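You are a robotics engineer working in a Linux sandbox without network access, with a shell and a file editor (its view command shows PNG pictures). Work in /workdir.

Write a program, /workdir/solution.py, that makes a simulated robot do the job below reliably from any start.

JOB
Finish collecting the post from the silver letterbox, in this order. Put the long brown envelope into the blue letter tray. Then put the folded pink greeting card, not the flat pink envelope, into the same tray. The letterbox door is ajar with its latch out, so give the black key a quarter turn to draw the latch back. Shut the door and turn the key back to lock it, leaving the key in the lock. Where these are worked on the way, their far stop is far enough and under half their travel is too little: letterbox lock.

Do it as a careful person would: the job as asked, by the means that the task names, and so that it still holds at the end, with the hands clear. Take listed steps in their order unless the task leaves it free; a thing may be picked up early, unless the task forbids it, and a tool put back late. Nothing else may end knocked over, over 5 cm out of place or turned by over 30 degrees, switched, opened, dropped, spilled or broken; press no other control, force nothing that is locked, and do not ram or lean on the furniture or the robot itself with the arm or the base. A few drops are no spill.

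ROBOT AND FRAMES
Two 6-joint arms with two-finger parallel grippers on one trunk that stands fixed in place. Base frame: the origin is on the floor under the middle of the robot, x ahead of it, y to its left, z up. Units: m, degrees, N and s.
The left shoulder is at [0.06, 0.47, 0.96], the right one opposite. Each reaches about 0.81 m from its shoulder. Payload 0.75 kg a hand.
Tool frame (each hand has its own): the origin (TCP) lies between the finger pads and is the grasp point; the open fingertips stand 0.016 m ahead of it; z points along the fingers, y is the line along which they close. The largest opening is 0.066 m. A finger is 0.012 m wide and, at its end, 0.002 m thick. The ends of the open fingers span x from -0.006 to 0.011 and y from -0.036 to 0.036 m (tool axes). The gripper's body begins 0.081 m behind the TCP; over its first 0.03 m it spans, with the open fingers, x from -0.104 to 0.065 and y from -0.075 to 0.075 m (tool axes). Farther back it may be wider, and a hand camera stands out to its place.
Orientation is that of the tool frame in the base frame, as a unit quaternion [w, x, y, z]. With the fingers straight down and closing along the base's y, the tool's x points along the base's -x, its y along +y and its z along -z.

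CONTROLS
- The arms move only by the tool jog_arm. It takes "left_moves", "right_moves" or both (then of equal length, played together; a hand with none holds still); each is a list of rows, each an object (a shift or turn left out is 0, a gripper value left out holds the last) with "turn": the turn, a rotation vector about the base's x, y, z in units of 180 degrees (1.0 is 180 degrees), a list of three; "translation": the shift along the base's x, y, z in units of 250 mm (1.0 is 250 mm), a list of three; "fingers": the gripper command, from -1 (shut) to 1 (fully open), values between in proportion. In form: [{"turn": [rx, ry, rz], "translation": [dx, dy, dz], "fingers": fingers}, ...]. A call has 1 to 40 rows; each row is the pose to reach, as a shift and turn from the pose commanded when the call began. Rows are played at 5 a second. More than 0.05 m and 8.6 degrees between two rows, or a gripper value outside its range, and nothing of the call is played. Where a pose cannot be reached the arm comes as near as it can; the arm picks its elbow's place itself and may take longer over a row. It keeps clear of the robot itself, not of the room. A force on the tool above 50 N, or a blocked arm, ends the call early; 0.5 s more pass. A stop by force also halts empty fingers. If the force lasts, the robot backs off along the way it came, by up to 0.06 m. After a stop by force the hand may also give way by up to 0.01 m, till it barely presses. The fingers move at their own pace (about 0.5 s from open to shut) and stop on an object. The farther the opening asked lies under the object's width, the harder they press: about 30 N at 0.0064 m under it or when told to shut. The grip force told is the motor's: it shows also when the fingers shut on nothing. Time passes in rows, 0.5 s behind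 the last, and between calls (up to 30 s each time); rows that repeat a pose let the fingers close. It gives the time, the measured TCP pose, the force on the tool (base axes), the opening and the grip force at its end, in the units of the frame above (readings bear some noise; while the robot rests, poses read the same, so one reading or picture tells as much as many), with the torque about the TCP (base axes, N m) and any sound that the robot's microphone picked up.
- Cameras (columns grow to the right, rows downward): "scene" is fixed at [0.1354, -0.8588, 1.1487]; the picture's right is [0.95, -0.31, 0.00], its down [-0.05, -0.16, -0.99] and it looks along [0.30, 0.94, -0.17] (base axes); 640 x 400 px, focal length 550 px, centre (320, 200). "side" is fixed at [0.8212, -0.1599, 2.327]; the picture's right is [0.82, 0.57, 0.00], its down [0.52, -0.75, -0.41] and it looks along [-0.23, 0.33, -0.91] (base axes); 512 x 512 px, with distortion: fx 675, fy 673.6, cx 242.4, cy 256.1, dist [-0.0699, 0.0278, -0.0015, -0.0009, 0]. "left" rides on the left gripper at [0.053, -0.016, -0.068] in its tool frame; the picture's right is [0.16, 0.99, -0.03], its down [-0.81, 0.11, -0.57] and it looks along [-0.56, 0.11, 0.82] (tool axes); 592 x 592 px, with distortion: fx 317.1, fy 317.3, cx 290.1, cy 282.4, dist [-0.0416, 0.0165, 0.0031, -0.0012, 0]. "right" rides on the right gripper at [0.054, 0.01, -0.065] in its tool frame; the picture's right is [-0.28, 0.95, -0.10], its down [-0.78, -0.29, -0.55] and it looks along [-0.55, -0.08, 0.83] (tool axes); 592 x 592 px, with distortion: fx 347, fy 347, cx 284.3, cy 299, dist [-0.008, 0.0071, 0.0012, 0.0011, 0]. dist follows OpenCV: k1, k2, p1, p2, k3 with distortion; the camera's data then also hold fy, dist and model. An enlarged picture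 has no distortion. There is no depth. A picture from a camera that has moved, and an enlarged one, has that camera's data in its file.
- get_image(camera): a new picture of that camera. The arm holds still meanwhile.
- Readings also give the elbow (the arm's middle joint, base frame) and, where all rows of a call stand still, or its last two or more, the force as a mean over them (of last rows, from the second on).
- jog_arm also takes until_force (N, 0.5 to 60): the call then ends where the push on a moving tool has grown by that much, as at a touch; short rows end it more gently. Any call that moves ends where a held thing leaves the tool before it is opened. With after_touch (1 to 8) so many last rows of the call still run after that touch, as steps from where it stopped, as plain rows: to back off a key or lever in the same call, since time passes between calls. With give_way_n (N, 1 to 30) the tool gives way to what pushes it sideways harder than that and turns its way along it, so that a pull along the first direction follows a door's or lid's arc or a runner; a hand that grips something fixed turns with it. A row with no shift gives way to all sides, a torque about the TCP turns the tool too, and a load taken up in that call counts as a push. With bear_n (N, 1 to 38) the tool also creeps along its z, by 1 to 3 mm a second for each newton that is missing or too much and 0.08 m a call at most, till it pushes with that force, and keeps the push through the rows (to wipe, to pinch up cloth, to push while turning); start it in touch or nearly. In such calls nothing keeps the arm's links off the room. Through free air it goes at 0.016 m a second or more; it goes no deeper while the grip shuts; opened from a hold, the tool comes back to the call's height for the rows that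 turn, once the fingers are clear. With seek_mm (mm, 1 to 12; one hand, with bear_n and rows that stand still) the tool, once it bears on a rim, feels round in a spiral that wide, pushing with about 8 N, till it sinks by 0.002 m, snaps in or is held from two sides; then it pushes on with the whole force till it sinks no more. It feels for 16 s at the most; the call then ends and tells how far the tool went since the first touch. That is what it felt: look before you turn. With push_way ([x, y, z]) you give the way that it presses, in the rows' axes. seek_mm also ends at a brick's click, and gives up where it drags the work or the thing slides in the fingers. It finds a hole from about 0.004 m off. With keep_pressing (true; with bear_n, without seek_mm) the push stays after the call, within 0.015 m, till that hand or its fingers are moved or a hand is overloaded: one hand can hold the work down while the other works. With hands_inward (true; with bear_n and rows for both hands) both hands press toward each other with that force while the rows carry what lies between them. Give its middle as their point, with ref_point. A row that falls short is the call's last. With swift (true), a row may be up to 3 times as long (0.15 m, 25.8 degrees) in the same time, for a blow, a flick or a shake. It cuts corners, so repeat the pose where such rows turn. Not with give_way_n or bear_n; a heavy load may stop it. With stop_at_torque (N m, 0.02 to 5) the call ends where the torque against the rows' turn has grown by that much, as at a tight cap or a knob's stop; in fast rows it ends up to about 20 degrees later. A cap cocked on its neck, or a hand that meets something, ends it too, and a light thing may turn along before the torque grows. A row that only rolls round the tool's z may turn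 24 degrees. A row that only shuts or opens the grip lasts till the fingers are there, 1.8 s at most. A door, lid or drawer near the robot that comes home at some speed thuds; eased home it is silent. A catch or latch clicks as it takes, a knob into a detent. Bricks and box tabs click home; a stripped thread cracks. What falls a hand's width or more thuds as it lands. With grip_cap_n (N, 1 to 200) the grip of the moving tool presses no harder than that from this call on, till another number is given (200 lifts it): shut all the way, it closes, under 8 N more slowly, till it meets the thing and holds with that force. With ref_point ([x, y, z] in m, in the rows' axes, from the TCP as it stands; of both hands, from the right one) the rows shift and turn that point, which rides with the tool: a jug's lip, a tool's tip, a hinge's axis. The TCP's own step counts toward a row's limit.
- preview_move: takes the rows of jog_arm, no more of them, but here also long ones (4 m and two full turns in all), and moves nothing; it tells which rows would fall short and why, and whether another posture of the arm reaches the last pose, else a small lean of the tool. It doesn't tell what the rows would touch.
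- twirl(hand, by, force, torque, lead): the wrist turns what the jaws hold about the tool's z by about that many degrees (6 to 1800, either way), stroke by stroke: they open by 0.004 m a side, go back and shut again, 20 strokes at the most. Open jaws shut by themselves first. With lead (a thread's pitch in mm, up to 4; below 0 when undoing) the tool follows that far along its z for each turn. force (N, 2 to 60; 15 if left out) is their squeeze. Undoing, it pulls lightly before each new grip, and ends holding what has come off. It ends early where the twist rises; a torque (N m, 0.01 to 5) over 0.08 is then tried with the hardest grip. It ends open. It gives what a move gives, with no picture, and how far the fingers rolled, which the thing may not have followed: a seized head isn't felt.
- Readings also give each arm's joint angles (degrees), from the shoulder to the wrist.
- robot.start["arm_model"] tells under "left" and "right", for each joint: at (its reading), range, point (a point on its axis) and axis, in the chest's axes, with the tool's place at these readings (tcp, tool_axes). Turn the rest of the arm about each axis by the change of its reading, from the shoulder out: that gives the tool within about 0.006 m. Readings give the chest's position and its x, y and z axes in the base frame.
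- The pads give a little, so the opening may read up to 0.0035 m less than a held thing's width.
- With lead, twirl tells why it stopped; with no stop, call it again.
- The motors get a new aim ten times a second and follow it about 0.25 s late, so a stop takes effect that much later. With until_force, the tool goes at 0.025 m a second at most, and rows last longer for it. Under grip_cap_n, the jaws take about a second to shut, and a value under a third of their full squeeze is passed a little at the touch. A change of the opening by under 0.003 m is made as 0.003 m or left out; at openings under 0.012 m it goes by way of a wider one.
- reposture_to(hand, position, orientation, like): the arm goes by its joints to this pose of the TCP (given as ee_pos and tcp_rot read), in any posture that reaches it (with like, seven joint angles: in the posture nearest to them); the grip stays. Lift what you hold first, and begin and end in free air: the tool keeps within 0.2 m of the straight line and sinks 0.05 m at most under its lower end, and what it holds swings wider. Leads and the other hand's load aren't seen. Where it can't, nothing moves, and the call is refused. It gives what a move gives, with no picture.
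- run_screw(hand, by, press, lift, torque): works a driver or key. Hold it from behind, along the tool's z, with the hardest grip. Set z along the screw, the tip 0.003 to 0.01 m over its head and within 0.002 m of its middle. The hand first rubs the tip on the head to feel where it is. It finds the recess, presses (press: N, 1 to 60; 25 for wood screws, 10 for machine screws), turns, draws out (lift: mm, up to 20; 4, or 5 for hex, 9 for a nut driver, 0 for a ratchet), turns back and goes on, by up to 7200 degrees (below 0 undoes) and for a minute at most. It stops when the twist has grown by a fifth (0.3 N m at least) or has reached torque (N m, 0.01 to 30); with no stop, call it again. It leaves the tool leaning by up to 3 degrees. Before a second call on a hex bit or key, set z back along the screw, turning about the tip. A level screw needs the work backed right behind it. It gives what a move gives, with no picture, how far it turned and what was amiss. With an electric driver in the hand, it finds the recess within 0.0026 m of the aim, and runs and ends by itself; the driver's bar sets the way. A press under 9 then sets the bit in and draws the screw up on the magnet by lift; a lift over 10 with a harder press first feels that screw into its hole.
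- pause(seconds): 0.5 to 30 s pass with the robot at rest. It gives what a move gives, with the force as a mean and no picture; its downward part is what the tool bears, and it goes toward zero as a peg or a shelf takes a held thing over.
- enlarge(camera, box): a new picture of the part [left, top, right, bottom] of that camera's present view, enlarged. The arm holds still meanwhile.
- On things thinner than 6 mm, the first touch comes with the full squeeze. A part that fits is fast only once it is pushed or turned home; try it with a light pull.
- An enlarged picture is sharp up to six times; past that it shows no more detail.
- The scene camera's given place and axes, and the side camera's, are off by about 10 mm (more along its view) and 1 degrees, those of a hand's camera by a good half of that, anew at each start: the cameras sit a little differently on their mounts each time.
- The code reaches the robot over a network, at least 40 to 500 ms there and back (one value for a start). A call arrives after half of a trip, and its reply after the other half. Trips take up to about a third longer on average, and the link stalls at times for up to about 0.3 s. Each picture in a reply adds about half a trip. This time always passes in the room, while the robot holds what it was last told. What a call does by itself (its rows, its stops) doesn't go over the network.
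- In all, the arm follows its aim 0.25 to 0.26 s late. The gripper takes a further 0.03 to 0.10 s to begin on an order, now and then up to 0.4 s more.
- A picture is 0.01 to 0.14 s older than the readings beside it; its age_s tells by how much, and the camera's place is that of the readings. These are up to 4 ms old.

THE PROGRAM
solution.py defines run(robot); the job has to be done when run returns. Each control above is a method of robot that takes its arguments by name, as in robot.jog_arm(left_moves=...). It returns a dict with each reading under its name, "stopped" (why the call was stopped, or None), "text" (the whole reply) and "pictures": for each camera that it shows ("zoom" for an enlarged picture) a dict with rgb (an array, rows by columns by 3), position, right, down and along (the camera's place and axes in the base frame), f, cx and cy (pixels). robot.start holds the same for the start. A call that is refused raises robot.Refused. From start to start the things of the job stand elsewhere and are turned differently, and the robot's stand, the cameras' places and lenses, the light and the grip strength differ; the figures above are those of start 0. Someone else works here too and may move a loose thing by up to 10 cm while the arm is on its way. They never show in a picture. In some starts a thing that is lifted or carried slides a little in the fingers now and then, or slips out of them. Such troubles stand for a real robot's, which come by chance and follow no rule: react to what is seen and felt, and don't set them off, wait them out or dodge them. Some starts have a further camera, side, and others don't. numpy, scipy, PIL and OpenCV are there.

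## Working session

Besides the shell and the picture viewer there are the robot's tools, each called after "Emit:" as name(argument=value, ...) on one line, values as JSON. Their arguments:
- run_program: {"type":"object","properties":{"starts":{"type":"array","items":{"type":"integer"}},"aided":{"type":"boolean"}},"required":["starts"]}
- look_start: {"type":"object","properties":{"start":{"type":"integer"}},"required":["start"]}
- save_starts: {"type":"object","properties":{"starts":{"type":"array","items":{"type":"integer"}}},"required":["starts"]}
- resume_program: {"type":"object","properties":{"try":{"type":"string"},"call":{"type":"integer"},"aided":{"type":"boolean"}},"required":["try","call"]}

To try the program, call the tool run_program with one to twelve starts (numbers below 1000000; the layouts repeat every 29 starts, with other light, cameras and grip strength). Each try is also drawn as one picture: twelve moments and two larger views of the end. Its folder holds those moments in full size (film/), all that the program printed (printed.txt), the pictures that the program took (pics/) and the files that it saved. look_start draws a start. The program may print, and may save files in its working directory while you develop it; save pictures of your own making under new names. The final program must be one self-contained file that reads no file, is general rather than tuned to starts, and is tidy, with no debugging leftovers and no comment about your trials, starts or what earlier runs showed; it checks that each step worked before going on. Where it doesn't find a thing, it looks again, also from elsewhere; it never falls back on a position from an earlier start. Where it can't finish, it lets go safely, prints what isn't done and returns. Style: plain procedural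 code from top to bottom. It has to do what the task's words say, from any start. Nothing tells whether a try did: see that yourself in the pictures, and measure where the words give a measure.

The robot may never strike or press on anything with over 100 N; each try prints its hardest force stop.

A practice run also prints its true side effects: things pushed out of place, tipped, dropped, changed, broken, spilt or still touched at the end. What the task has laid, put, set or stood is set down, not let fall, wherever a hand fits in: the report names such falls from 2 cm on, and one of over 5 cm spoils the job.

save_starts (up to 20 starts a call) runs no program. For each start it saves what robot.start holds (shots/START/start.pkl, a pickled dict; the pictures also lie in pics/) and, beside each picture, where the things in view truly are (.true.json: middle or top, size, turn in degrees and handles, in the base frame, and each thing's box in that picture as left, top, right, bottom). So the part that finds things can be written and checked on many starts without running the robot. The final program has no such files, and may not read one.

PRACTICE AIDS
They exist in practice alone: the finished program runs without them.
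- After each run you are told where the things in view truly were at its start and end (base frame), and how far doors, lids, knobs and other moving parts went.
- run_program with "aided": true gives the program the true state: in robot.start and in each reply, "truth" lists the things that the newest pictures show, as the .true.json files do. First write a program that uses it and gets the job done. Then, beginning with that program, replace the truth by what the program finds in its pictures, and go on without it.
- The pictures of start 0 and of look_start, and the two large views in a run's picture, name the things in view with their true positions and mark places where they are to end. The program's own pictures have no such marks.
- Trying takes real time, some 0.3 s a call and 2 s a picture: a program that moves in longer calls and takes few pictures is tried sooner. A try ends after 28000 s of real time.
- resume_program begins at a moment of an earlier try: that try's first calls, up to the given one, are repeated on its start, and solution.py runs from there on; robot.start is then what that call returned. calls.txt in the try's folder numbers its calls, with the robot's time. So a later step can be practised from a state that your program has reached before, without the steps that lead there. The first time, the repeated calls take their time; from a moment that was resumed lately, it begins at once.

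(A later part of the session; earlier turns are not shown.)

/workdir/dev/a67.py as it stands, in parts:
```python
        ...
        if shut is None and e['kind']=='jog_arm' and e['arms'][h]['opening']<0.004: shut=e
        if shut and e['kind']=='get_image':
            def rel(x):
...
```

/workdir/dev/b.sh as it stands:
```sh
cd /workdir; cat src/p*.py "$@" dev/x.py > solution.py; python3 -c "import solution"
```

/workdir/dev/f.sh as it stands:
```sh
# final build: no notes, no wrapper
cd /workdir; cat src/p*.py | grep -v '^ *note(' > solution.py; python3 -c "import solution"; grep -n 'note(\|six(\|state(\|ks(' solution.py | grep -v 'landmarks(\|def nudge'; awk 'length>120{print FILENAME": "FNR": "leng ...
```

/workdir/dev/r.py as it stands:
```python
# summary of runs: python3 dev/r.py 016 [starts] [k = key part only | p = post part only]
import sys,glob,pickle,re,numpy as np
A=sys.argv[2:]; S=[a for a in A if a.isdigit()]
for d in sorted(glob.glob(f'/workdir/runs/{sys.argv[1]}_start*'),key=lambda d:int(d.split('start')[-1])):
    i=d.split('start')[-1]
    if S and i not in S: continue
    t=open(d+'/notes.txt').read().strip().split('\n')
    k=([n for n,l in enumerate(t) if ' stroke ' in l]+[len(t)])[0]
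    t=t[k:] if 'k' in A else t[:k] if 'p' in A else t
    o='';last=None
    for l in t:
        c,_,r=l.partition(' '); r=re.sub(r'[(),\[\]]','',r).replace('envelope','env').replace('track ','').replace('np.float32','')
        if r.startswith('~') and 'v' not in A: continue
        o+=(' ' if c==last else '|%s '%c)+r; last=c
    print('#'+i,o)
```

Emit:
run_program(starts=[6060,6061,6062,6063,6064,6065,6066,6067,6068,6069,6070,6071])

```text
start 6060: the program ran to its end; ended at 355 s after 170 calls; force stops 0; side effects: none; picture: runs/077_start6060/film.png
truly, at the start (base frame, m): brown envelope middle [0.621, -0.247, 1.051], turned -135.0 degrees; in tray middle [0.657, 0.212, 0.779], turned -4.0 degrees; greeting card middle [0.336, -0.13, 0.823], turned -110.0 degrees; letterbox lock middle [0.474, -0.228, 0.894], turned to 0.0 degrees (shut 0.0, open 90.0); letterbox door middle [0.537, -0.197, 0.889], turned to 25.0 degrees (shut 0.0, open 112.0); black key middle [0.476, -0.209, 0.894], turned -70.0 degrees; letterbox middle [0.59, -0.263, 0.898], turned -135.0 degrees
truly, at the end (base frame, m): brown envelope middle [0.654, 0.236, 0.749], turned 72.0 degrees; in tray middle [0.657, 0.212, 0.779], turned -4.0 degrees; greeting card middle [0.644, 0.163, 0.78], turned -4.0 degrees; letterbox door middle [0.547, -0.226, 0.889], turned to 0.0 degrees (shut 0.0, open 112.0); black key middle [0.506, -0.272, 0.894], turned -35.0 degrees
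truly, parts that move: letterbox lock turns from 0 (shut) to 90 (open) degrees: 0 at the start, 0 to 90 on the way, 0.1 at the end; letterbox door turns from 0 (shut) to 112 (open) degrees: 25 at the start, -0 to 25 on the way, 0 at the end

start 6061: the program ran to its end; ended at 234 s after 115 calls; force stops 0; side effects: none; picture: runs/077_start6061/film.png
truly, at the start (base frame, m): brown envelope middle [0.563, 0.387, 0.968], turned -44.0 degrees; in tray middle [0.408, 0.649, 0.718], turned 127.0 degrees; greeting card middle [0.486, 0.051, 0.758], turned 110.0 degrees; letterbox lock middle [0.546, 0.252, 0.824], turned to 0.0 degrees (shut 0.0, open 90.0); letterbox door middle [0.517, 0.31, 0.819], turned to 25.0 degrees (shut 0.0, open 112.0); letterbox middle [0.577, 0.36, 0.827], turned -44.0 degrees; black key middle [0.529, 0.254, 0.824], turned 21.0 degrees
truly, at the end (base frame, m): brown envelope middle [0.441, 0.662, 0.691], turned 39.0 degrees; in tray middle [0.408, 0.649, 0.718], turned 127.0 degrees; greeting card middle [0.435, 0.645, 0.718], turned -69.0 degrees; letterbox lock middle [0.596, 0.291, 0.824], turned to 0.0 degrees (shut 0.0, open 90.0); letterbox door middle [0.545, 0.33, 0.819], turned to 0.0 degrees (shut 0.0, open 112.0)
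truly, parts that move: letterbox lock turns from 0 (shut) to 90 (open) degrees: 0 at the start, 0 to 90 on the way, 0 at the end; letterbox door turns from 0 (shut) to 112 (open) degrees: 25 at the start, -0 to 25 on the way, 0 at the end

start 6062: the program ran to its end; ended at 349 s after 167 calls; force stops 0; side effects: none; picture: runs/077_start6062/film.png
truly, at the start (base frame, m): brown envelope middle [0.663, -0.139, 1.042], turned -96.0 degrees; in tray middle [0.472, 0.233, 0.773], turned 60.0 degrees; greeting card middle [0.384, -0.302, 0.817], turned -13.0 degrees; letterbox lock middle [0.538, -0.216, 0.887], turned to 0.0 degrees (shut 0.0, open 90.0); letterbox door middle [0.567, -0.153, 0.882], turned to 25.0 degrees (shut 0.0, open 112.0); black key middle [0.528, -0.2, 0.887], turned -31.0 degrees; letterbox middle [0.649, -0.169, 0.891], turned -96.0 degrees
truly, at the end (base frame, m): brown envelope middle [0.506, 0.21, 0.744], turned -28.0 degrees; in tray middle [0.472, 0.233, 0.773], turned 60.0 degrees; greeting card middle [0.446, 0.185, 0.774], turned 49.0 degrees; letterbox lock middle [0.616, -0.237, 0.887], turned to 0.0 degrees (shut 0.0, open 90.0); letterbox door middle [0.612, -0.167, 0.882], turned to 0.0 degrees (shut 0.0, open 112.0)
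truly, parts that move: letterbox lock turns from 0 (shut) to 90 (open) degrees: 0 at the start, 0 to 90 on the way, 0 at the end; letterbox door turns from 0 (shut) to 112 (open) degrees: 25 at the start, -0 to 25 on the way, 0 at the end

start 6063: the program ran to its end; ended at 295 s after 137 calls; force stops 0; side effects: none; picture: runs/077_start6063/film.png
truly, at the start (base frame, m): brown envelope middle [0.435, 0.487, 0.975], turned -48.0 degrees; in tray middle [0.148, 0.662, 0.725], turned 143.0 degrees; greeting card middle [0.309, 0.054, 0.765], turned -91.0 degrees; letterbox lock middle [0.408, 0.354, 0.831], turned to 0.0 degrees (shut 0.0, open 90.0); letterbox door middle [0.383, 0.413, 0.826], turned to 25.0 degrees (shut 0.0, open 112.0); letterbox middle [0.446, 0.459, 0.834], turned -48.0 degrees; black key middle [0.391, 0.357, 0.831], turned 17.0 degrees
truly, at the end (base frame, m): brown envelope middle [0.15, 0.624, 0.698], turned -133.0 degrees; in tray middle [0.148, 0.663, 0.725], turned 143.0 degrees; greeting card middle [0.142, 0.659, 0.725], turned 145.0 degrees; letterbox lock middle [0.471, 0.389, 0.831], turned to 0.0 degrees (shut 0.0, open 90.0); letterbox door middle [0.421, 0.43, 0.826], turned to 0.0 degrees (shut 0.0, open 112.0); letterbox middle [0.452, 0.46, 0.834], turned -46.0 degrees; black key middle [0.454, 0.383, 0.831], turned 45.0 degrees
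truly, parts that move: letterbox lock turns from 0 (shut) to 90 (open) degrees: 0 at the start, 0 to 90 on the way, 0 at the end; letterbox door turns from 0 (shut) to 112 (open) degrees: 25 at the start, -0 to 25 on the way, 0 at the end

start 6064: the program ran to its end; ended at 244 s after 124 calls; force stops 0; side effects: none; picture: runs/077_start6064/film.png
truly, at the start (base frame, m): brown envelope middle [0.361, 0.642, 1.054], turned -41.0 degrees; in tray middle [0.08, 0.86, 0.785], turned 129.0 degrees; greeting card middle [0.458, 0.184, 0.828], turned -38.0 degrees; letterbox lock middle [0.353, 0.496, 0.899], turned to 0.0 degrees (shut 0.0, open 90.0); letterbox door middle [0.318, 0.556, 0.894], turned to 25.0 degrees (shut 0.0, open 112.0); black key middle [0.335, 0.496, 0.899], turned 24.0 degrees; letterbox middle [0.378, 0.614, 0.902], turned -41.0 degrees
truly, at the end (base frame, m): brown envelope middle [0.104, 0.867, 0.756], turned 23.0 degrees; in tray middle [0.08, 0.86, 0.785], turned 129.0 degrees; greeting card middle [0.119, 0.898, 0.785], turned -45.0 degrees; letterbox lock middle [0.41, 0.541, 0.899], turned to 0.0 degrees (shut 0.0, open 90.0); letterbox door middle [0.351, 0.578, 0.894], turned to 0.2 degrees (shut 0.0, open 112.0); black key middle [0.394, 0.533, 0.899], turned 52.0 degrees; letterbox middle [0.379, 0.615, 0.902], turned -38.0 degrees
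truly, parts that move: letterbox lock turns from 0 (shut) to 90 (open) degrees: 0 at the start, 0 to 90 on the way, 0 at the end; letterbox door turns from 0 (shut) to 112 (open) degrees: 25 at the start, -0 to 25 on the way, 0.2 at the end; top drawer slides from 0 (shut) to 393 (open) mm: 0 at the start, 0 to 0 on the way, 0 at the end

start 6065: the program ran to its end; ended at 302 s after 128 calls; force stops 0; side effects: none; picture: runs/077_start6065/film.png
truly, at the start (base frame, m): brown envelope middle [0.651, 0.073, 0.984], turned -88.0 degrees; in tray middle [0.555, 0.415, 0.731], turned 137.0 degrees; greeting card middle [0.47, -0.213, 0.772], turned 74.0 degrees; letterbox lock middle [0.544, -0.013, 0.838], turned to 0.0 degrees (shut 0.0, open 90.0); letterbox door middle [0.563, 0.05, 0.833], turned to 25.0 degrees (shut 0.0, open 112.0); black key middle [0.533, 0.001, 0.838], turned -23.0 degrees
truly, at the end (base frame, m): brown envelope middle [0.585, 0.407, 0.704], turned 52.0 degrees; in tray middle [0.555, 0.415, 0.731], turned 137.0 degrees; greeting card middle [0.558, 0.402, 0.731], turned -140.0 degrees; letterbox lock middle [0.618, -0.025, 0.838], turned to 0.1 degrees (shut 0.0, open 90.0); letterbox door middle [0.605, 0.039, 0.833], turned to 0.2 degrees (shut 0.0, open 112.0)
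truly, parts that move: letterbox lock turns from 0 (shut) to 90 (open) degrees: 0 at the start, 0 to 90 on the way, 0.1 at the end; letterbox door turns from 0 (shut) to 112 (open) degrees: 25 at the start, -0 to 25 on the way, 0.2 at the end

start 6066: the program ran to its end; ended at 353 s after 154 calls; force stops 0; side effects: none; picture: runs/077_start6066/film.png
truly, at the start (base frame, m): brown envelope middle [0.66, 0.052, 0.965], turned -87.0 degrees; in tray middle [0.394, 0.347, 0.715], turned -154.0 degrees; greeting card middle [0.489, -0.204, 0.755], turned 129.0 degrees; letterbox lock middle [0.556, -0.035, 0.821], turned to 0.0 degrees (shut 0.0, open 90.0); letterbox door middle [0.574, 0.027, 0.816], turned to 25.0 degrees (shut 0.0, open 112.0); black key middle [0.545, -0.022, 0.821], turned -22.0 degrees
truly, at the end (base frame, m): brown envelope middle [0.397, 0.307, 0.688], turned -82.0 degrees; in tray middle [0.394, 0.347, 0.715], turned -154.0 degrees; greeting card middle [0.381, 0.336, 0.716], turned 8.0 degrees; letterbox lock middle [0.64, -0.039, 0.821], turned to 0.0 degrees (shut 0.0, open 90.0); letterbox door middle [0.623, 0.023, 0.816], turned to 0.1 degrees (shut 0.0, open 112.0)
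truly, parts that move: letterbox lock turns from 0 (shut) to 90 (open) degrees: 0 at the start, 0 to 90 on the way, 0 at the end; letterbox door turns from 0 (shut) to 112 (open) degrees: 25 at the start, -0 to 25 on the way, 0.1 at the end

start 6067: the program ran to its end; ended at 239 s after 117 calls; force stops 0; side effects: none; picture: runs/077_start6067/film.png
truly, at the start (base frame, m): brown envelope middle [0.506, -0.494, 0.988], turned -141.0 degrees; in tray middle [0.652, -0.117, 0.734], turned 48.0 degrees; greeting card middle [0.263, -0.233, 0.775], turned -168.0 degrees; letterbox lock middle [0.372, -0.462, 0.842], turned to 0.0 degrees (shut 0.0, open 90.0); letterbox door middle [0.433, -0.439, 0.837], turned to 25.0 degrees (shut 0.0, open 112.0); desk lamp plug middle [0.182, -1.114, 0.859], turned -141.0 degrees; ink pad middle [0.161, -0.735, 0.71], turned -170.0 degrees; letter scale middle [0.136, -0.943, 0.711], turned -141.0 degrees; letter scale tare button middle [0.042, -0.912, 0.72], slid to -0.0 (shut 0.0, open 0.002); desk lamp middle [-0.067, -0.995, 0.923], turned -141.0 degrees; pink envelope middle [-0.006, -0.8, 0.703], turned -53.0 degrees
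truly, at the end (base frame, m): brown envelope middle [0.669, -0.14, 0.707], turned -67.0 degrees; in tray middle [0.652, -0.117, 0.734], turned 48.0 degrees; greeting card middle [0.671, -0.107, 0.735], turned 87.0 degrees; letterbox door middle [0.454, -0.468, 0.837], turned to 0.0 degrees (shut 0.0, open 112.0); black key middle [0.407, -0.502, 0.842], turned -45.0 degrees; letterbox middle [0.484, -0.499, 0.845], turned -135.0 degrees
truly, parts that move: letterbox lock turns from 0 (shut) to 90 (open) degrees: 0 at the start, 0 to 90 on the way, 0.1 at the end; letterbox door turns from 0 (shut) to 112 (open) degrees: 25 at the start, -0 to 25 on the way, 0 at the end; letter scale tare button slides from 0 (shut) to 2 (open) mm: -0 at the start, -0 to -0 on the way, -0 at the end

start 6068: the program ran to its end; ended at 341 s after 158 calls; force stops 0; side effects: none; picture: runs/077_start6068/film.png
truly, at the start (base frame, m): brown envelope middle [0.617, 0.094, 0.929], turned -85.0 degrees; in tray middle [0.424, 0.383, 0.69], turned -68.0 degrees; greeting card middle [0.399, -0.038, 0.728], turned -110.0 degrees; letterbox lock middle [0.521, 0.008, 0.792], turned to 0.0 degrees (shut 0.0, open 90.0); letterbox door middle [0.536, 0.068, 0.787], turned to 25.0 degrees (shut 0.0, open 112.0); black key middle [0.51, 0.019, 0.791], turned -20.0 degrees
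truly, at the end (base frame, m): brown envelope middle [0.468, 0.399, 0.664], turned 20.0 degrees; in tray middle [0.425, 0.383, 0.69], turned -68.0 degrees; greeting card middle [0.462, 0.38, 0.691], turned 95.0 degrees; letterbox lock middle [0.603, 0.0, 0.792], turned to 0.1 degrees (shut 0.0, open 90.0); letterbox door middle [0.583, 0.058, 0.787], turned to 0.2 degrees (shut 0.0, open 112.0)
truly, parts that move: letterbox lock turns from 0 (shut) to 90 (open) degrees: 0 at the start, 0 to 90 on the way, 0.1 at the end; letterbox door turns from 0 (shut) to 112 (open) degrees: 25 at the start, -0 to 25 on the way, 0.2 at the end

start 6069: the program ran to its end; ended at 369 s after 174 calls; force stops 0; side effects: none; picture: runs/077_start6069/film.png
truly, at the start (base frame, m): brown envelope middle [0.627, 0.026, 0.953], turned -89.0 degrees; in tray middle [0.432, 0.325, 0.71], turned 92.0 degrees; greeting card middle [0.384, -0.348, 0.749], turned -126.0 degrees; letterbox lock middle [0.523, -0.055, 0.813], turned to 0.0 degrees (shut 0.0, open 90.0); letterbox door middle [0.542, 0.005, 0.808], turned to 25.0 degrees (shut 0.0, open 112.0); black key middle [0.512, -0.042, 0.813], turned -24.0 degrees; letterbox middle [0.618, -0.001, 0.816], turned -89.0 degrees
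truly, at the end (base frame, m): brown envelope middle [0.461, 0.307, 0.684], turned -2.0 degrees; in tray middle [0.432, 0.325, 0.71], turned 92.0 degrees; greeting card middle [0.475, 0.328, 0.71], turned -74.0 degrees; letterbox lock middle [0.598, -0.07, 0.813], turned to 0.1 degrees (shut 0.0, open 90.0); letterbox door middle [0.584, -0.009, 0.808], turned to 0.1 degrees (shut 0.0, open 112.0)
truly, parts that move: letterbox lock turns from 0 (shut) to 90 (open) degrees: 0 at the start, 0 to 88.9 on the way, 0.1 at the end; letterbox door turns from 0 (shut) to 112 (open) degrees: 25 at the start, -0 to 25 on the way, 0.1 at the end

start 6070: the program ran to its end; ended at 310 s after 145 calls; force stops 0; side effects: none; picture: runs/077_start6070/film.png
truly, at the start (base frame, m): brown envelope middle [0.626, 0.03, 0.943], turned -90.0 degrees; in tray middle [0.419, 0.305, 0.701], turned -82.0 degrees; greeting card middle [0.412, -0.146, 0.74], turned -32.0 degrees; letterbox lock middle [0.521, -0.048, 0.804], turned to 0.0 degrees (shut 0.0, open 90.0); letterbox door middle [0.542, 0.011, 0.799], turned to 25.0 degrees (shut 0.0, open 112.0); black key middle [0.511, -0.035, 0.803], turned -25.0 degrees; letterbox middle [0.617, 0.004, 0.806], turned -90.0 degrees
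truly, at the end (base frame, m): brown envelope middle [0.467, 0.308, 0.675], turned 9.0 degrees; in tray middle [0.419, 0.305, 0.701], turned -82.0 degrees; greeting card middle [0.462, 0.283, 0.701], turned 74.0 degrees; letterbox lock middle [0.594, -0.056, 0.804], turned to 0.0 degrees (shut 0.0, open 90.0); letterbox door middle [0.583, 0.006, 0.799], turned to -0.0 degrees (shut 0.0, open 112.0)
truly, parts that move: letterbox lock turns from 0 (shut) to 90 (open) degrees: 0 at the start, 0 to 90 on the way, 0 at the end; letterbox door turns from 0 (shut) to 112 (open) degrees: 25 at the start, -0 to 25 on the way, -0 at the end

start 6071: the program ran to its end; ended at 268 s after 122 calls; force stops 0; side effects: none; picture: runs/077_start6071/film.png
truly, at the start (base frame, m): brown envelope middle [0.483, 0.452, 0.94], turned -50.0 degrees; in tray middle [0.161, 0.649, 0.7], turned 159.0 degrees; greeting card middle [0.267, 0.201, 0.738], turned -93.0 degrees; letterbox lock middle [0.454, 0.326, 0.802], turned to 0.0 degrees (shut 0.0, open 90.0); letterbox door middle [0.431, 0.384, 0.797], turned to 25.0 degrees (shut 0.0, open 112.0); black key middle [0.438, 0.329, 0.801], turned 15.0 degrees; letterbox middle [0.493, 0.426, 0.805], turned -50.0 degrees
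truly, at the end (base frame, m): brown envelope middle [0.14, 0.617, 0.674], turned -109.0 degrees; in tray middle [0.161, 0.649, 0.7], turned 159.0 degrees; greeting card middle [0.143, 0.624, 0.7], turned 146.0 degrees; letterbox lock middle [0.514, 0.358, 0.802], turned to 0.0 degrees (shut 0.0, open 90.0); letterbox door middle [0.467, 0.398, 0.797], turned to 0.0 degrees (shut 0.0, open 112.0)
truly, parts that move: letterbox lock turns from 0 (shut) to 90 (open) degrees: 0 at the start, 0 to 90 on the way, 0 at the end; letterbox door turns from 0 (shut) to 112 (open) degrees: 25 at the start, -0 to 25 on the way, 0 at the end
```

```bash
cd /workdir && python3 dev/g.py 077
```

```text
6060/28  16Er 41El 67Cl 110K 113STOP(slip) 113A 114STOP(slip) 120A 133K 153K  LNone DNone
6061/0  16El 38Cl 71K 94K  LNone DNone
6062/1  16El 40El 42A 67Cr 93Cl 130K 151K  LNone DNone
6063/2  19El 42Cl 77P 94K 117K  LNone DNone
6064/3  19El 42Cl 68P 78A 78REF 84K 97A 106K  LNone DNone
6065/4  16chi41 16El 39Cl 73K 86A 92P 108K  LNone DNone
6066/5  16El 38Cr 65Cl 107K 135K  LNone DNone
6067/6  16Er 38Cr 80K 100K  LNone DNone
6068/7  16El 39Cl 79K 91A 100A 109K 126A 141K  LNone DNone
6069/8  16El 39Cr 65Cl 106K 132K 158K  LNone DNone
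6070/9  16El 39Cr 66Cl 99K 113P 129K  LNone DNone
6071/10  22El 45Cl 71P 85K 105K  LNone DNone
```

```bash
cd /workdir; python3 dev/r.py 077 6062 | cut -c330-1250; for s in 6068 6069; do echo; echo == $s; grep -E "^[0-9]+ (t-?[0-9]+ w|KEY|held|ASTRAY|BOX)" runs/077_start$s/notes.txt | sed 's/ LNone DNone//' | cut -c1-170 | tr '\n' ';'; done
```

```text
1.059 0.749 pick env left 26 6.9|19 env 0.99 0.99 2 6 2 0 -1 0 chi1|22 env 0.99 0.67 -1 3 0 0 0 0 chi1|28 shows 6458 lay 13.1|40 group 'e' 'si' 0.99 'e' 'sc' 0.94 'e' 'ri' 0.87 chi1 chi5 chi3 pick env left 19 0.7|42 ASTRAY -16.  17.  57. 107.   1. -39. -23.  33.  48. 136. -52. -39. "m can't take that pose from this posture; short by 0.016 m and 5.0 degrees"|46 env 0.97 0.97 3 6 -1 0 1 0 chi4|49 env 0.96 0.94 1 2 0 0 1 0 chi1|56 shows 11041 lay 0.6|60 tray 0.95 0.65 -3 0 -2 0 0 0 chi2|61 sink 2|67 tray 0.99 0.99 -1 1 9 0 0 0 chi8 in tray 0.2 1.0 pick card right 14 3.2|71 card 0.77 0.77 2 3 0 0 -1 0 chi2|74 card 0.8 0.8 2 2 -1 0 -1 0 chi1|81 shows 4645 lay 314.8|93 group 'c' 'sc' 0.98 'c' 'ri' 0.97 chi2 chi7 pick card left 24 0.2|97 card 0.96 0.96 4 0 -4 1 -1 -1 chi5|100 card 0.99 0.97 2 2 -4 0 -1 0 chi3|107 shows 12164 lay 0.1|111 tray 0.87 0.52 3 -5 -7 0 -1 1 chi5|112 sink 7|117 tray 1.0 0.99 -1 1 6 0 0 0 ch

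== 6068
71 BOX 25.5 4.6;75 KEY 0 15;79 held 0.0041 0.0;81 t52 w4.1;82 t72 w4.1;83 t92 w4.1;84 t112 w4.3;90 KEY 87 14;91 ASTRAY [-15. -49.  90.   2. 106.  -5.] [  0. -49.  86.  -2. 116.  -2.] ["m can't take that pose from this posture; short by 0.035 m and 5.0 degrees)"];97 BOX 15.5 4.4;100 ASTRAY [-31. -55.  98. -13.  67.   6.] [-59.  -5. 108. -73. -47.  38.] ["m can't take that pose from this posture; short by 0.009 m and 2.0 degrees)"];105 KEY 90 14;109 held 0.0041 0.0;111 t38 w4.1;112 t18 w4.1;113 t-2 w4.1;114 t-7 w4.3;124 KEY 9 13;126 ASTRAY [ 13. -50.  87.  -6. 118.   9.] [  1. -15.  69.  -2. 116.  -2.] ["m can't take that pose from this posture; short by 0.024 m and 3.0 degrees)"];131 BOX 0.5 18.0;136 KEY 15 16;141 held 0.0041 0.0;143 t-22 w4.8;153 KEY 3 15;156 BOX 0.5 19.9;
== 6069
98 BOX 25.5 6.3;102 KEY 0 18;106 held 0.004 0.0;108 t52 w5.3;109 t72 w5.0;110 t92 w5.3;111 t112 w5.3;112 t126 w6.7;118 KEY 87 16;123 BOX 15.0 5.2;128 KEY 90 15;132 held 0.004 0.0;134 t38 w5.0;135 t18 w5.3;136 t-2 w5.0;137 t-21 w5.3;147 KEY 12 13;150 BOX 0.5 16.6;155 KEY 12 14;158 held 0.004 0.0;160 t-36 w6.3;170 KEY 6 13;173 BOX 0.0 15.4;
```

```bash
cd /workdir && sh dev/f.sh && cp solution.py final_078.py && rm -rf src_078 && cp -r src src_078; diff final_070.py solution.py; grep -nE "note\(|open\(|pickle|truth|six\(|trial|start [0-9]|imwrite|imread" solution.py; awk 'length>120' solution.py | wc -l; head -20 solution.py; tail -30 solution.py
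```

```text
1776 solution.py
1066c1066
<         hold = upper @ shift(0.018, side * (0.021 - width / 2)) @ turn(Z, side * lean)
---
>         hold = upper @ shift(0.025, side * (0.024 - width / 2)) @ turn(Z, side * lean)
1390c1390,1391
<     if glide(robot, hand, ready, opening=0.042) and settle(robot, hand, ready, 0.004):
---
>     opening = 0.036 if name == "card" else 0.042  # one finger has to fit between the card's leaves
>     if glide(robot, hand, ready, opening=opening) and settle(robot, hand, ready, 0.004):
1476c1477
<     clear = arms[hand]["pose"] @ shift(z=-0.04)
---
>     clear = arms[hand]["pose"] @ shift(z=-0.045)
1709a1711
>     exactly = stop == LATCH_OUT
1728c1730,1734
<                     if turned and abs(key["twist"] - stop) < 13:
---
>                     short = abs(key["twist"] - stop)
>                     if turned and exactly and 7 < short < 13:  # one more stroke, which goes that much further
>                         key["pry"] += short
>                         exactly = False
>                     elif turned and short < 13:
0
"""Put the brown envelope and the pink card into the blue tray, then shut and lock the letterbox.

The hands survey the desk first. Envelope, card and tray are found by colour and outline, the door by
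its printed picture; every sighting also calibrates the cameras and the arms' joint readings. Grips
are chosen by the room that they leave in the joints and around the arm. Each step is checked in a
picture, and tried again if need be, before the next begins.

Poses are 4 x 4 matrices, lengths are metres and angles degrees.
"""
import itertools

import cv2
import numpy as np
from scipy.optimize import least_squares
from scipy.spatial.distance import cdist
from scipy.spatial.transform import Rotation


# ---------------------------------------------------------------- frames

            return True
    return False


# ---------------------------------------------------------------- the job

def do_job(robot):
    """Work through the steps in their order. Returns what isn't done, or None."""
    get_ready(robot)
    if not find(robot, ["envelope"], survey):
        return "the brown envelope wasn't found, so nothing was begun"
    place_letterbox()
    if not (find(robot, ["card"], survey) and find(robot, ["tray"], survey)):
        return "the card or the tray wasn't found, so nothing was begun"
    place_letterbox()  # anew, as card and tray have sharpened the scale
    if not put_in_tray(robot, ["envelope"]):
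        return "the envelope and the card aren't in the tray, and the letterbox isn't locked"
    if not put_in_tray(robot, ["card", "fallen card"]):
        return "the card isn't in the tray, and the letterbox isn't locked"
    if not lock_letterbox(robot):
        return "the letterbox isn't seen to be shut and locked with its key in"
    return None


def run(robot):
    undone = do_job(robot)
    for hand in HANDS:
        park(robot, hand)
    if undone:
        print("Not done:", undone)
```

Emit:
run_program(starts=[6072,6073,6074,6075,6076,6077,6078,6079,6080,6081,6082,6083])

```text
start 6072: the program ran to its end; ended at 282 s after 127 calls; force stops 0; side effects: none; picture: runs/078_start6072/film.png
truly, at the start (base frame, m): brown envelope middle [0.451, 0.504, 0.971], turned -46.0 degrees; in tray middle [0.126, 0.671, 0.722], turned 59.0 degrees; greeting card middle [0.302, 0.224, 0.762], turned -99.0 degrees; letterbox lock middle [0.429, 0.371, 0.828], turned to 0.0 degrees (shut 0.0, open 90.0); letterbox door middle [0.402, 0.429, 0.823], turned to 25.0 degrees (shut 0.0, open 112.0); pen pot middle [0.45, 0.742, 0.738], turned 67.0 degrees
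truly, at the end (base frame, m): brown envelope middle [0.148, 0.689, 0.695], turned -30.0 degrees; in tray middle [0.126, 0.671, 0.722], turned 59.0 degrees; greeting card middle [0.121, 0.675, 0.723], turned 62.0 degrees; letterbox lock middle [0.485, 0.408, 0.828], turned to 0.0 degrees (shut 0.0, open 90.0); letterbox door middle [0.435, 0.448, 0.823], turned to 0.0 degrees (shut 0.0, open 112.0); letterbox middle [0.465, 0.478, 0.831], turned -45.0 degrees; black key middle [0.469, 0.402, 0.828], turned 48.0 degrees
truly, parts that move: letterbox lock turns from 0 (shut) to 90 (open) degrees: 0 at the start, 0 to 90 on the way, 0 at the end; letterbox door turns from 0 (shut) to 112 (open) degrees: 25 at the start, -0 to 25 on the way, 0 at the end

start 6073: the program ran to its end; ended at 373 s after 171 calls; force stops 0; side effects: none; picture: runs/078_start6073/film.png
truly, at the start (base frame, m): brown envelope middle [0.62, 0.008, 0.933], turned -96.0 degrees; in tray middle [0.55, 0.315, 0.693], turned -94.0 degrees; greeting card middle [0.499, -0.248, 0.732], turned 95.0 degrees; letterbox lock middle [0.509, -0.059, 0.795], turned to 0.0 degrees (shut 0.0, open 90.0); letterbox door middle [0.535, -0.003, 0.79], turned to 25.0 degrees (shut 0.0, open 112.0); black key middle [0.5, -0.045, 0.795], turned -31.0 degrees
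truly, at the end (base frame, m): brown envelope middle [0.596, 0.313, 0.667], turned -4.0 degrees; in tray middle [0.55, 0.315, 0.693], turned -94.0 degrees; greeting card middle [0.559, 0.305, 0.694], turned 82.0 degrees; letterbox lock middle [0.592, -0.057, 0.795], turned to 0.0 degrees (shut 0.0, open 90.0); letterbox door middle [0.555, -0.007, 0.79], turned to 0.0 degrees (shut 0.0, open 112.0)
truly, parts that move: letterbox lock turns from 0 (shut) to 90 (open) degrees: 0 at the start, 0 to 90 on the way, 0 at the end; letterbox door turns from 0 (shut) to 112 (open) degrees: 25 at the start, -0 to 25 on the way, 0 at the end; letter scale tare button slides from 0 (shut) to 2 (open) mm: -0 at the start, -0 to -0 on the way, -0 at the end

start 6074: the program ran to its end; ended at 321 s after 155 calls; force stops 0; side effects: none; picture: runs/078_start6074/film.png
truly, at the start (base frame, m): brown envelope middle [0.636, 0.046, 0.986], turned -89.0 degrees; in tray middle [0.453, 0.402, 0.732], turned 167.0 degrees; greeting card middle [0.252, -0.246, 0.773], turned -144.0 degrees; letterbox lock middle [0.527, -0.038, 0.84], turned to 0.0 degrees (shut 0.0, open 90.0); letterbox door middle [0.548, 0.024, 0.835], turned to 25.0 degrees (shut 0.0, open 112.0); black key middle [0.516, -0.025, 0.839], turned -24.0 degrees
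truly, at the end (base frame, m): brown envelope middle [0.442, 0.353, 0.705], turned -104.0 degrees; in tray middle [0.453, 0.402, 0.732], turned 167.0 degrees; greeting card middle [0.431, 0.408, 0.733], turned -36.0 degrees; letterbox lock middle [0.6, -0.046, 0.84], turned to 0.1 degrees (shut 0.0, open 90.0); letterbox door middle [0.588, 0.019, 0.835], turned to 0.2 degrees (shut 0.0, open 112.0)
truly, parts that move: letterbox lock turns from 0 (shut) to 90 (open) degrees: 0 at the start, 0 to 90 on the way, 0.1 at the end; letterbox door turns from 0 (shut) to 112 (open) degrees: 25 at the start, -0 to 25 on the way, 0.2 at the end

start 6075: the program ran to its end; ended at 311 s after 146 calls; force stops 0; side effects: none; picture: runs/078_start6075/film.png
truly, at the start (base frame, m): brown envelope middle [0.622, 0.107, 0.967], turned -85.0 degrees; in tray middle [0.454, 0.379, 0.716], turned -21.0 degrees; greeting card middle [0.312, -0.049, 0.756], turned -119.0 degrees; letterbox lock middle [0.521, 0.016, 0.822], turned to 0.0 degrees (shut 0.0, open 90.0); letterbox door middle [0.537, 0.079, 0.817], turned to 25.0 degrees (shut 0.0, open 112.0); black key middle [0.51, 0.028, 0.822], turned -20.0 degrees; letterbox middle [0.615, 0.078, 0.825], turned -85.0 degrees
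truly, at the end (base frame, m): brown envelope middle [0.486, 0.418, 0.689], turned 67.0 degrees; in tray middle [0.455, 0.379, 0.716], turned -21.0 degrees; greeting card middle [0.449, 0.391, 0.716], turned -14.0 degrees; letterbox lock middle [0.596, 0.014, 0.822], turned to 0.1 degrees (shut 0.0, open 90.0); letterbox door middle [0.578, 0.076, 0.817], turned to 0.2 degrees (shut 0.0, open 112.0)
truly, parts that move: letterbox lock turns from 0 (shut) to 90 (open) degrees: 0 at the start, 0 to 90 on the way, 0.1 at the end; letterbox door turns from 0 (shut) to 112 (open) degrees: 25 at the start, -0 to 25 on the way, 0.2 at the end

start 6076: the program ran to its end; ended at 388 s after 168 calls; force stops 0; side effects: none; picture: runs/078_start6076/film.png
truly, at the start (base frame, m): brown envelope middle [0.622, -0.025, 0.935], turned -94.0 degrees; in tray middle [0.609, 0.285, 0.692], turned 17.0 degrees; greeting card middle [0.394, -0.35, 0.731], turned -87.0 degrees; letterbox lock middle [0.512, -0.096, 0.795], turned to 0.0 degrees (shut 0.0, open 90.0); letterbox door middle [0.536, -0.038, 0.79], turned to 25.0 degrees (shut 0.0, open 112.0); black key middle [0.502, -0.082, 0.795], turned -29.0 degrees; letterbox middle [0.611, -0.051, 0.798], turned -94.0 degrees
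truly, at the end (base frame, m): brown envelope middle [0.606, 0.264, 0.666], turned -76.0 degrees; in tray middle [0.606, 0.284, 0.692], turned 17.0 degrees; greeting card middle [0.631, 0.256, 0.692], turned -157.0 degrees; letterbox lock middle [0.58, -0.108, 0.795], turned to 0.0 degrees (shut 0.0, open 90.0); letterbox door middle [0.573, -0.046, 0.79], turned to -0.0 degrees (shut 0.0, open 112.0)
truly, parts that move: letterbox lock turns from 0 (shut) to 90 (open) degrees: 0 at the start, 0 to 90 on the way, 0 at the end; letterbox door turns from 0 (shut) to 112 (open) degrees: 25 at the start, -0 to 25 on the way, -0 at the end; letter scale tare button slides from 0 (shut) to 2 (open) mm: -0 at the start, -0 to -0 on the way, -0 at the end

start 6077: the program ran to its end; ended at 284 s after 133 calls; force stops 0; side effects: none; picture: runs/078_start6077/film.png
truly, at the start (base frame, m): brown envelope middle [0.462, 0.457, 0.961], turned -47.0 degrees; in tray middle [0.18, 0.657, 0.712], turned -161.0 degrees; greeting card middle [0.444, 0.122, 0.751], turned -46.0 degrees; letterbox lock middle [0.438, 0.324, 0.817], turned to 0.0 degrees (shut 0.0, open 90.0); letterbox door middle [0.412, 0.383, 0.812], turned to 25.0 degrees (shut 0.0, open 112.0); black key middle [0.421, 0.327, 0.817], turned 18.0 degrees; letterbox middle [0.474, 0.43, 0.82], turned -47.0 degrees
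truly, at the end (base frame, m): brown envelope middle [0.172, 0.644, 0.685], turned -78.0 degrees; in tray middle [0.18, 0.657, 0.712], turned -161.0 degrees; greeting card middle [0.182, 0.64, 0.712], turned -167.0 degrees; letterbox lock middle [0.495, 0.362, 0.817], turned to 0.1 degrees (shut 0.0, open 90.0); letterbox door middle [0.445, 0.402, 0.812], turned to 0.0 degrees (shut 0.0, open 112.0)
truly, parts that move: letterbox lock turns from 0 (shut) to 90 (open) degrees: 0 at the start, 0 to 90 on the way, 0.1 at the end; letterbox door turns from 0 (shut) to 112 (open) degrees: 25 at the start, -0 to 25 on the way, 0 at the end

start 6078: the program ran to its end; ended at 247 s after 120 calls; force stops 0; side effects: none; picture: runs/078_start6078/film.png
truly, at the start (base frame, m): brown envelope middle [0.65, 0.167, 1.058], turned -85.0 degrees; in tray middle [0.621, 0.439, 0.784], turned -103.0 degrees; greeting card middle [0.349, -0.098, 0.828], turned -117.0 degrees; letterbox lock middle [0.541, 0.066, 0.9], turned to 0.0 degrees (shut 0.0, open 90.0); letterbox door middle [0.558, 0.135, 0.895], turned to 25.0 degrees (shut 0.0, open 112.0); black key middle [0.528, 0.079, 0.9], turned -20.0 degrees
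truly, at the end (base frame, m): brown envelope middle [0.63, 0.473, 0.755], turned -10.0 degrees; in tray middle [0.621, 0.439, 0.784], turned -103.0 degrees; greeting card middle [0.635, 0.423, 0.785], turned 73.0 degrees; letterbox lock middle [0.612, 0.063, 0.9], turned to 0.0 degrees (shut 0.0, open 90.0); letterbox door middle [0.595, 0.131, 0.895], turned to 0.1 degrees (shut 0.0, open 112.0)
truly, parts that move: letterbox lock turns from 0 (shut) to 90 (open) degrees: 0 at the start, 0 to 90 on the way, 0 at the end; letterbox door turns from 0 (shut) to 112 (open) degrees: 25 at the start, -0 to 25 on the way, 0.1 at the end

start 6079: the program ran to its end; ended at 246 s after 123 calls; force stops 0; side effects: none; picture: runs/078_start6079/film.png
truly, at the start (base frame, m): brown envelope middle [0.653, 0.057, 1.048], turned -95.0 degrees; in tray middle [0.439, 0.385, 0.778], turned 84.0 degrees; greeting card middle [0.347, -0.135, 0.821], turned 101.0 degrees; letterbox lock middle [0.528, -0.021, 0.892], turned to 0.0 degrees (shut 0.0, open 90.0); letterbox door middle [0.557, 0.043, 0.887], turned to 25.0 degrees (shut 0.0, open 112.0); black key middle [0.518, -0.006, 0.892], turned -30.0 degrees
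truly, at the end (base frame, m): brown envelope middle [0.484, 0.385, 0.748], turned 0.0 degrees; in tray middle [0.439, 0.385, 0.778], turned 84.0 degrees; greeting card middle [0.467, 0.412, 0.778], turned 169.0 degrees; letterbox lock middle [0.599, -0.039, 0.892], turned to 0.0 degrees (shut 0.0, open 90.0); letterbox door middle [0.595, 0.03, 0.887], turned to 0.2 degrees (shut 0.0, open 112.0)
truly, parts that move: letterbox lock turns from 0 (shut) to 90 (open) degrees: 0 at the start, 0 to 90 on the way, 0 at the end; letterbox door turns from 0 (shut) to 112 (open) degrees: 25 at the start, -0 to 25 on the way, 0.2 at the end

start 6080: the program ran to its end; ended at 254 s after 126 calls; force stops 0; side effects: none; picture: runs/078_start6080/film.png
truly, at the start (base frame, m): brown envelope middle [0.631, 0.071, 0.963], turned -86.0 degrees; in tray middle [0.523, 0.375, 0.713], turned -86.0 degrees; greeting card middle [0.408, -0.135, 0.753], turned 83.0 degrees; letterbox lock middle [0.529, -0.018, 0.819], turned to 0.0 degrees (shut 0.0, open 90.0); letterbox door middle [0.545, 0.044, 0.814], turned to 25.0 degrees (shut 0.0, open 112.0); black key middle [0.517, -0.006, 0.819], turned -21.0 degrees; letterbox middle [0.623, 0.043, 0.822], turned -86.0 degrees
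truly, at the end (base frame, m): brown envelope middle [0.568, 0.369, 0.686], turned 10.0 degrees; in tray middle [0.525, 0.375, 0.713], turned -86.0 degrees; greeting card middle [0.53, 0.344, 0.713], turned -171.0 degrees; letterbox lock middle [0.609, -0.022, 0.819], turned to 0.1 degrees (shut 0.0, open 90.0); letterbox door middle [0.59, 0.04, 0.814], turned to 0.0 degrees (shut 0.0, open 112.0)
truly, parts that move: letterbox lock turns from 0 (shut) to 90 (open) degrees: 0 at the start, 0 to 90 on the way, 0.1 at the end; letterbox door turns from 0 (shut) to 112 (open) degrees: 25 at the start, -0 to 25 on the way, 0 at the end

start 6081: the program ran to its end; ended at 251 s after 124 calls; force stops 0; side effects: none; picture: runs/078_start6081/film.png
truly, at the start (base frame, m): brown envelope middle [0.455, 0.5, 0.986], turned -43.0 degrees; in tray middle [0.181, 0.651, 0.732], turned -55.0 degrees; greeting card middle [0.426, 0.215, 0.773], turned -37.0 degrees; letterbox door middle [0.41, 0.421, 0.835], turned to 25.0 degrees (shut 0.0, open 112.0); black key middle [0.423, 0.365, 0.84], turned 22.0 degrees; letterbox middle [0.469, 0.473, 0.843], turned -43.0 degrees
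truly, at the end (base frame, m): brown envelope middle [0.153, 0.622, 0.705], turned -130.0 degrees; in tray middle [0.181, 0.651, 0.732], turned -55.0 degrees; greeting card middle [0.158, 0.606, 0.733], turned -35.0 degrees; letterbox lock middle [0.497, 0.404, 0.84], turned to 0.1 degrees (shut 0.0, open 90.0); letterbox door middle [0.444, 0.442, 0.835], turned to 0.0 degrees (shut 0.0, open 112.0); letterbox middle [0.473, 0.474, 0.843], turned -42.0 degrees; black key middle [0.481, 0.397, 0.84], turned 50.0 degrees
truly, parts that move: letterbox door turns from 0 (shut) to 112 (open) degrees: 25 at the start, -0 to 25 on the way, 0 at the end; letterbox lock turns from 0 (shut) to 90 (open) degrees: 0 at the start, 0 to 90 on the way, 0.1 at the end

start 6082: the program ran to its end; ended at 377 s after 148 calls; force stops 0; side effects: none; picture: runs/078_start6082/film.png
truly, at the start (base frame, m): brown envelope middle [0.637, -0.042, 0.94], turned -94.0 degrees; in tray middle [0.528, 0.304, 0.701], turned 33.0 degrees; greeting card middle [0.39, -0.176, 0.739], turned -9.0 degrees; letterbox lock middle [0.528, -0.112, 0.802], turned to 0.0 degrees (shut 0.0, open 90.0); letterbox door middle [0.552, -0.055, 0.798], turned to 25.0 degrees (shut 0.0, open 112.0); black key middle [0.519, -0.098, 0.802], turned -29.0 degrees
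truly, at the end (base frame, m): brown envelope middle [0.545, 0.281, 0.675], turned -44.0 degrees; in tray middle [0.528, 0.304, 0.701], turned 33.0 degrees; greeting card middle [0.518, 0.253, 0.701], turned 2.0 degrees; letterbox lock middle [0.593, -0.126, 0.802], turned to 0.0 degrees (shut 0.0, open 90.0); letterbox door middle [0.588, -0.064, 0.798], turned to 0.1 degrees (shut 0.0, open 112.0)
truly, parts that move: letterbox lock turns from 0 (shut) to 90 (open) degrees: 0 at the start, 0 to 90 on the way, 0 at the end; letterbox door turns from 0 (shut) to 112 (open) degrees: 25 at the start, -0 to 25 on the way, 0.1 at the end

start 6083: the program ran to its end; ended at 232 s after 122 calls; force stops 0; side effects: none; picture: runs/078_start6083/film.png
truly, at the start (base frame, m): brown envelope middle [0.684, -0.396, 1.074], turned -96.0 degrees; in tray middle [0.562, -0.038, 0.799], turned -47.0 degrees; greeting card middle [0.424, -0.786, 0.844], turned -17.0 degrees; letterbox lock middle [0.556, -0.474, 0.916], turned to 0.0 degrees (shut 0.0, open 90.0); letterbox door middle [0.586, -0.41, 0.91], turned to 25.0 degrees (shut 0.0, open 112.0); black key middle [0.546, -0.459, 0.915], turned -31.0 degrees; pen pot middle [0.403, -0.618, 0.814], turned 42.0 degrees
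truly, at the end (base frame, m): brown envelope middle [0.582, -0.031, 0.77], turned 15.0 degrees; in tray middle [0.562, -0.038, 0.799], turned -47.0 degrees; greeting card middle [0.567, -0.018, 0.8], turned -31.0 degrees; letterbox lock middle [0.634, -0.495, 0.916], turned to 0.0 degrees (shut 0.0, open 90.0); letterbox door middle [0.631, -0.424, 0.91], turned to 0.1 degrees (shut 0.0, open 112.0); black key middle [0.618, -0.486, 0.915], turned -4.0 degrees
truly, parts that move: letterbox lock turns from 0 (shut) to 90 (open) degrees: 0 at the start, 0 to 90 on the way, 0 at the end; letterbox door turns from 0 (shut) to 112 (open) degrees: 25 at the start, -0 to 25 on the way, 0.1 at the end
```

```bash
cd /workdir; python3 - <<'EOF'
import numpy as np
D={6072:(-46,.485,.408,.435,.448),6073:(-96,.592,-.057,.555,-.007),6074:(-89,.6,-.046,.588,.019),6075:(-85,.596,.014,.578,.076),6076:(-94,.58,-.108,.573,-.046),6077:(-47,.495,.362,.445,.402),6078:(-85,.612,.063,.595,.131),6079:(-95,.599,-.039,.595,.03),6080:(-86,.609,-.022,.59,.04),6081:(-43,.497,.404,.444,.442),6082:(-94,.593,-.126,.588,-.064),6083:(-96,.634,-.495,.631,-.424),
6044:(-96,.58,-.072,.576,-.011),6037:(-87,.628,-.038,.607,.023),6039:(-85,.593,.006,.574,.065),6068:(-85,.603,0,.583,.058),6066:(-87,.64,-.039,.623,.023),6069:(-89,.598,-.07,.584,-.009)}
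print({k:round(np.degrees(np.arctan2(ly-dy,lx-dx))-y) for k,(y,lx,ly,dx,dy) in D.items()})
EOF
ls runs/078_start6073/pics | grep png | tr '\n' ' '; cat runs/078_start6073/printed.txt
```

```text
{6072: 7, 6073: 43, 6074: 9, 6075: 11, 6076: 10, 6077: 8, 6078: 9, 6079: 8, 6080: 13, 6081: 7, 6082: 9, 6083: 8, 6044: 10, 6037: 16, 6039: 13, 6068: 14, 6066: 12, 6069: 12}
000_left.png 000_right.png 000_scene.png 000_side.png 004_left.png 008_left.png 013_right.png 017_right.png 018_scene.png 019_side.png 023_left.png 026_left.png 034_left.png 040_left.png 050_left.png 056_right.png 059_right.png 068_right.png 080_right.png 081_scene.png 082_side.png 087_left.png 090_left.png 098_left.png 103_left.png 111_left.png 114_left.png 120_left.png 136_left.png 142_right.png 151_right.png 155_right.png 175_right.png 178_right.png 183_right.png 199_right.png 202_right.png 
```

View /workdir/runs/078_start6073/film.png

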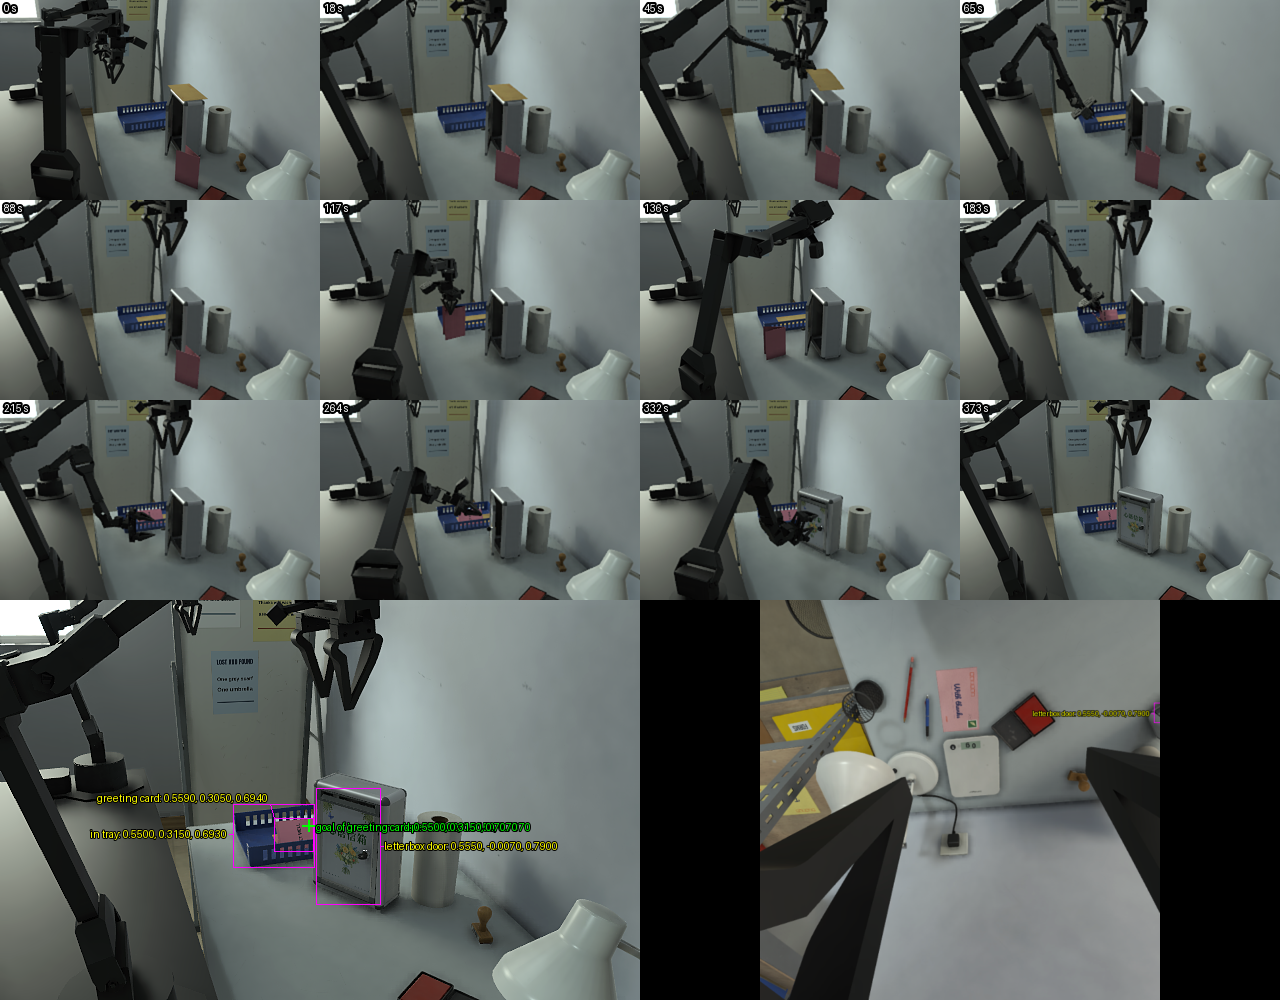

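```bash
cd /workdir; sh dev/b.sh; sed -n 93,171p runs/078_start6073/calls.txt | sed 's/ s / /; s/jog_arm/j/; s/get_image/PIC/; s/pause/p/' | tr '\n' ';'
```

```text
93 214.8 j;94 216.1 p;95 216.2 PIC;96 217.9 j;97 219.3 j;98 220.7 j;99 222.7 j;100 224.0 j;101 225.2 j;102 226.3 j;103 227.4 j;104 228.4 j;105 229.5 j;106 230.9 j;107 233.0 j;108 234.3 j;109 235.6 p;110 235.8 PIC;111 245.7 j;112 247.8 j;113 253.3 j;114 254.5 p;115 254.7 PIC;116 264.0 j;117 265.3 j;118 269.2 j;119 272.1 j;120 279.2 j;121 280.4 p;122 280.6 PIC;123 288.9 j;124 290.4 j;125 291.6 p;126 291.8 PIC;127 293.5 j;128 294.8 j;129 296.1 j;130 297.3 j;131 298.6 j;132 299.7 j;133 300.8 j;134 301.8 j;135 302.9 j;136 304.0 j;137 305.1 j;138 306.2 j;139 307.7 j;140 309.0 j;141 311.1 j;142 312.4 j;143 313.7 p;144 313.9 PIC;145 323.3 j;146 324.5 p;147 324.7 PIC;148 332.4 j;149 333.9 j;150 335.1 p;151 335.3 PIC;152 337.0 j;153 338.4 j;154 339.7 j;155 340.9 j;156 342.2 j;157 343.4 j;158 344.6 j;159 345.7 j;160 347.1 j;161 349.2 j;162 350.5 j;163 352.6 j;164 353.9 j;165 355.1 p;166 355.3 PIC;167 360.1 j;168 361.3 p;169 361.5 PIC;170 370.7 j;171 372.6 j;
```

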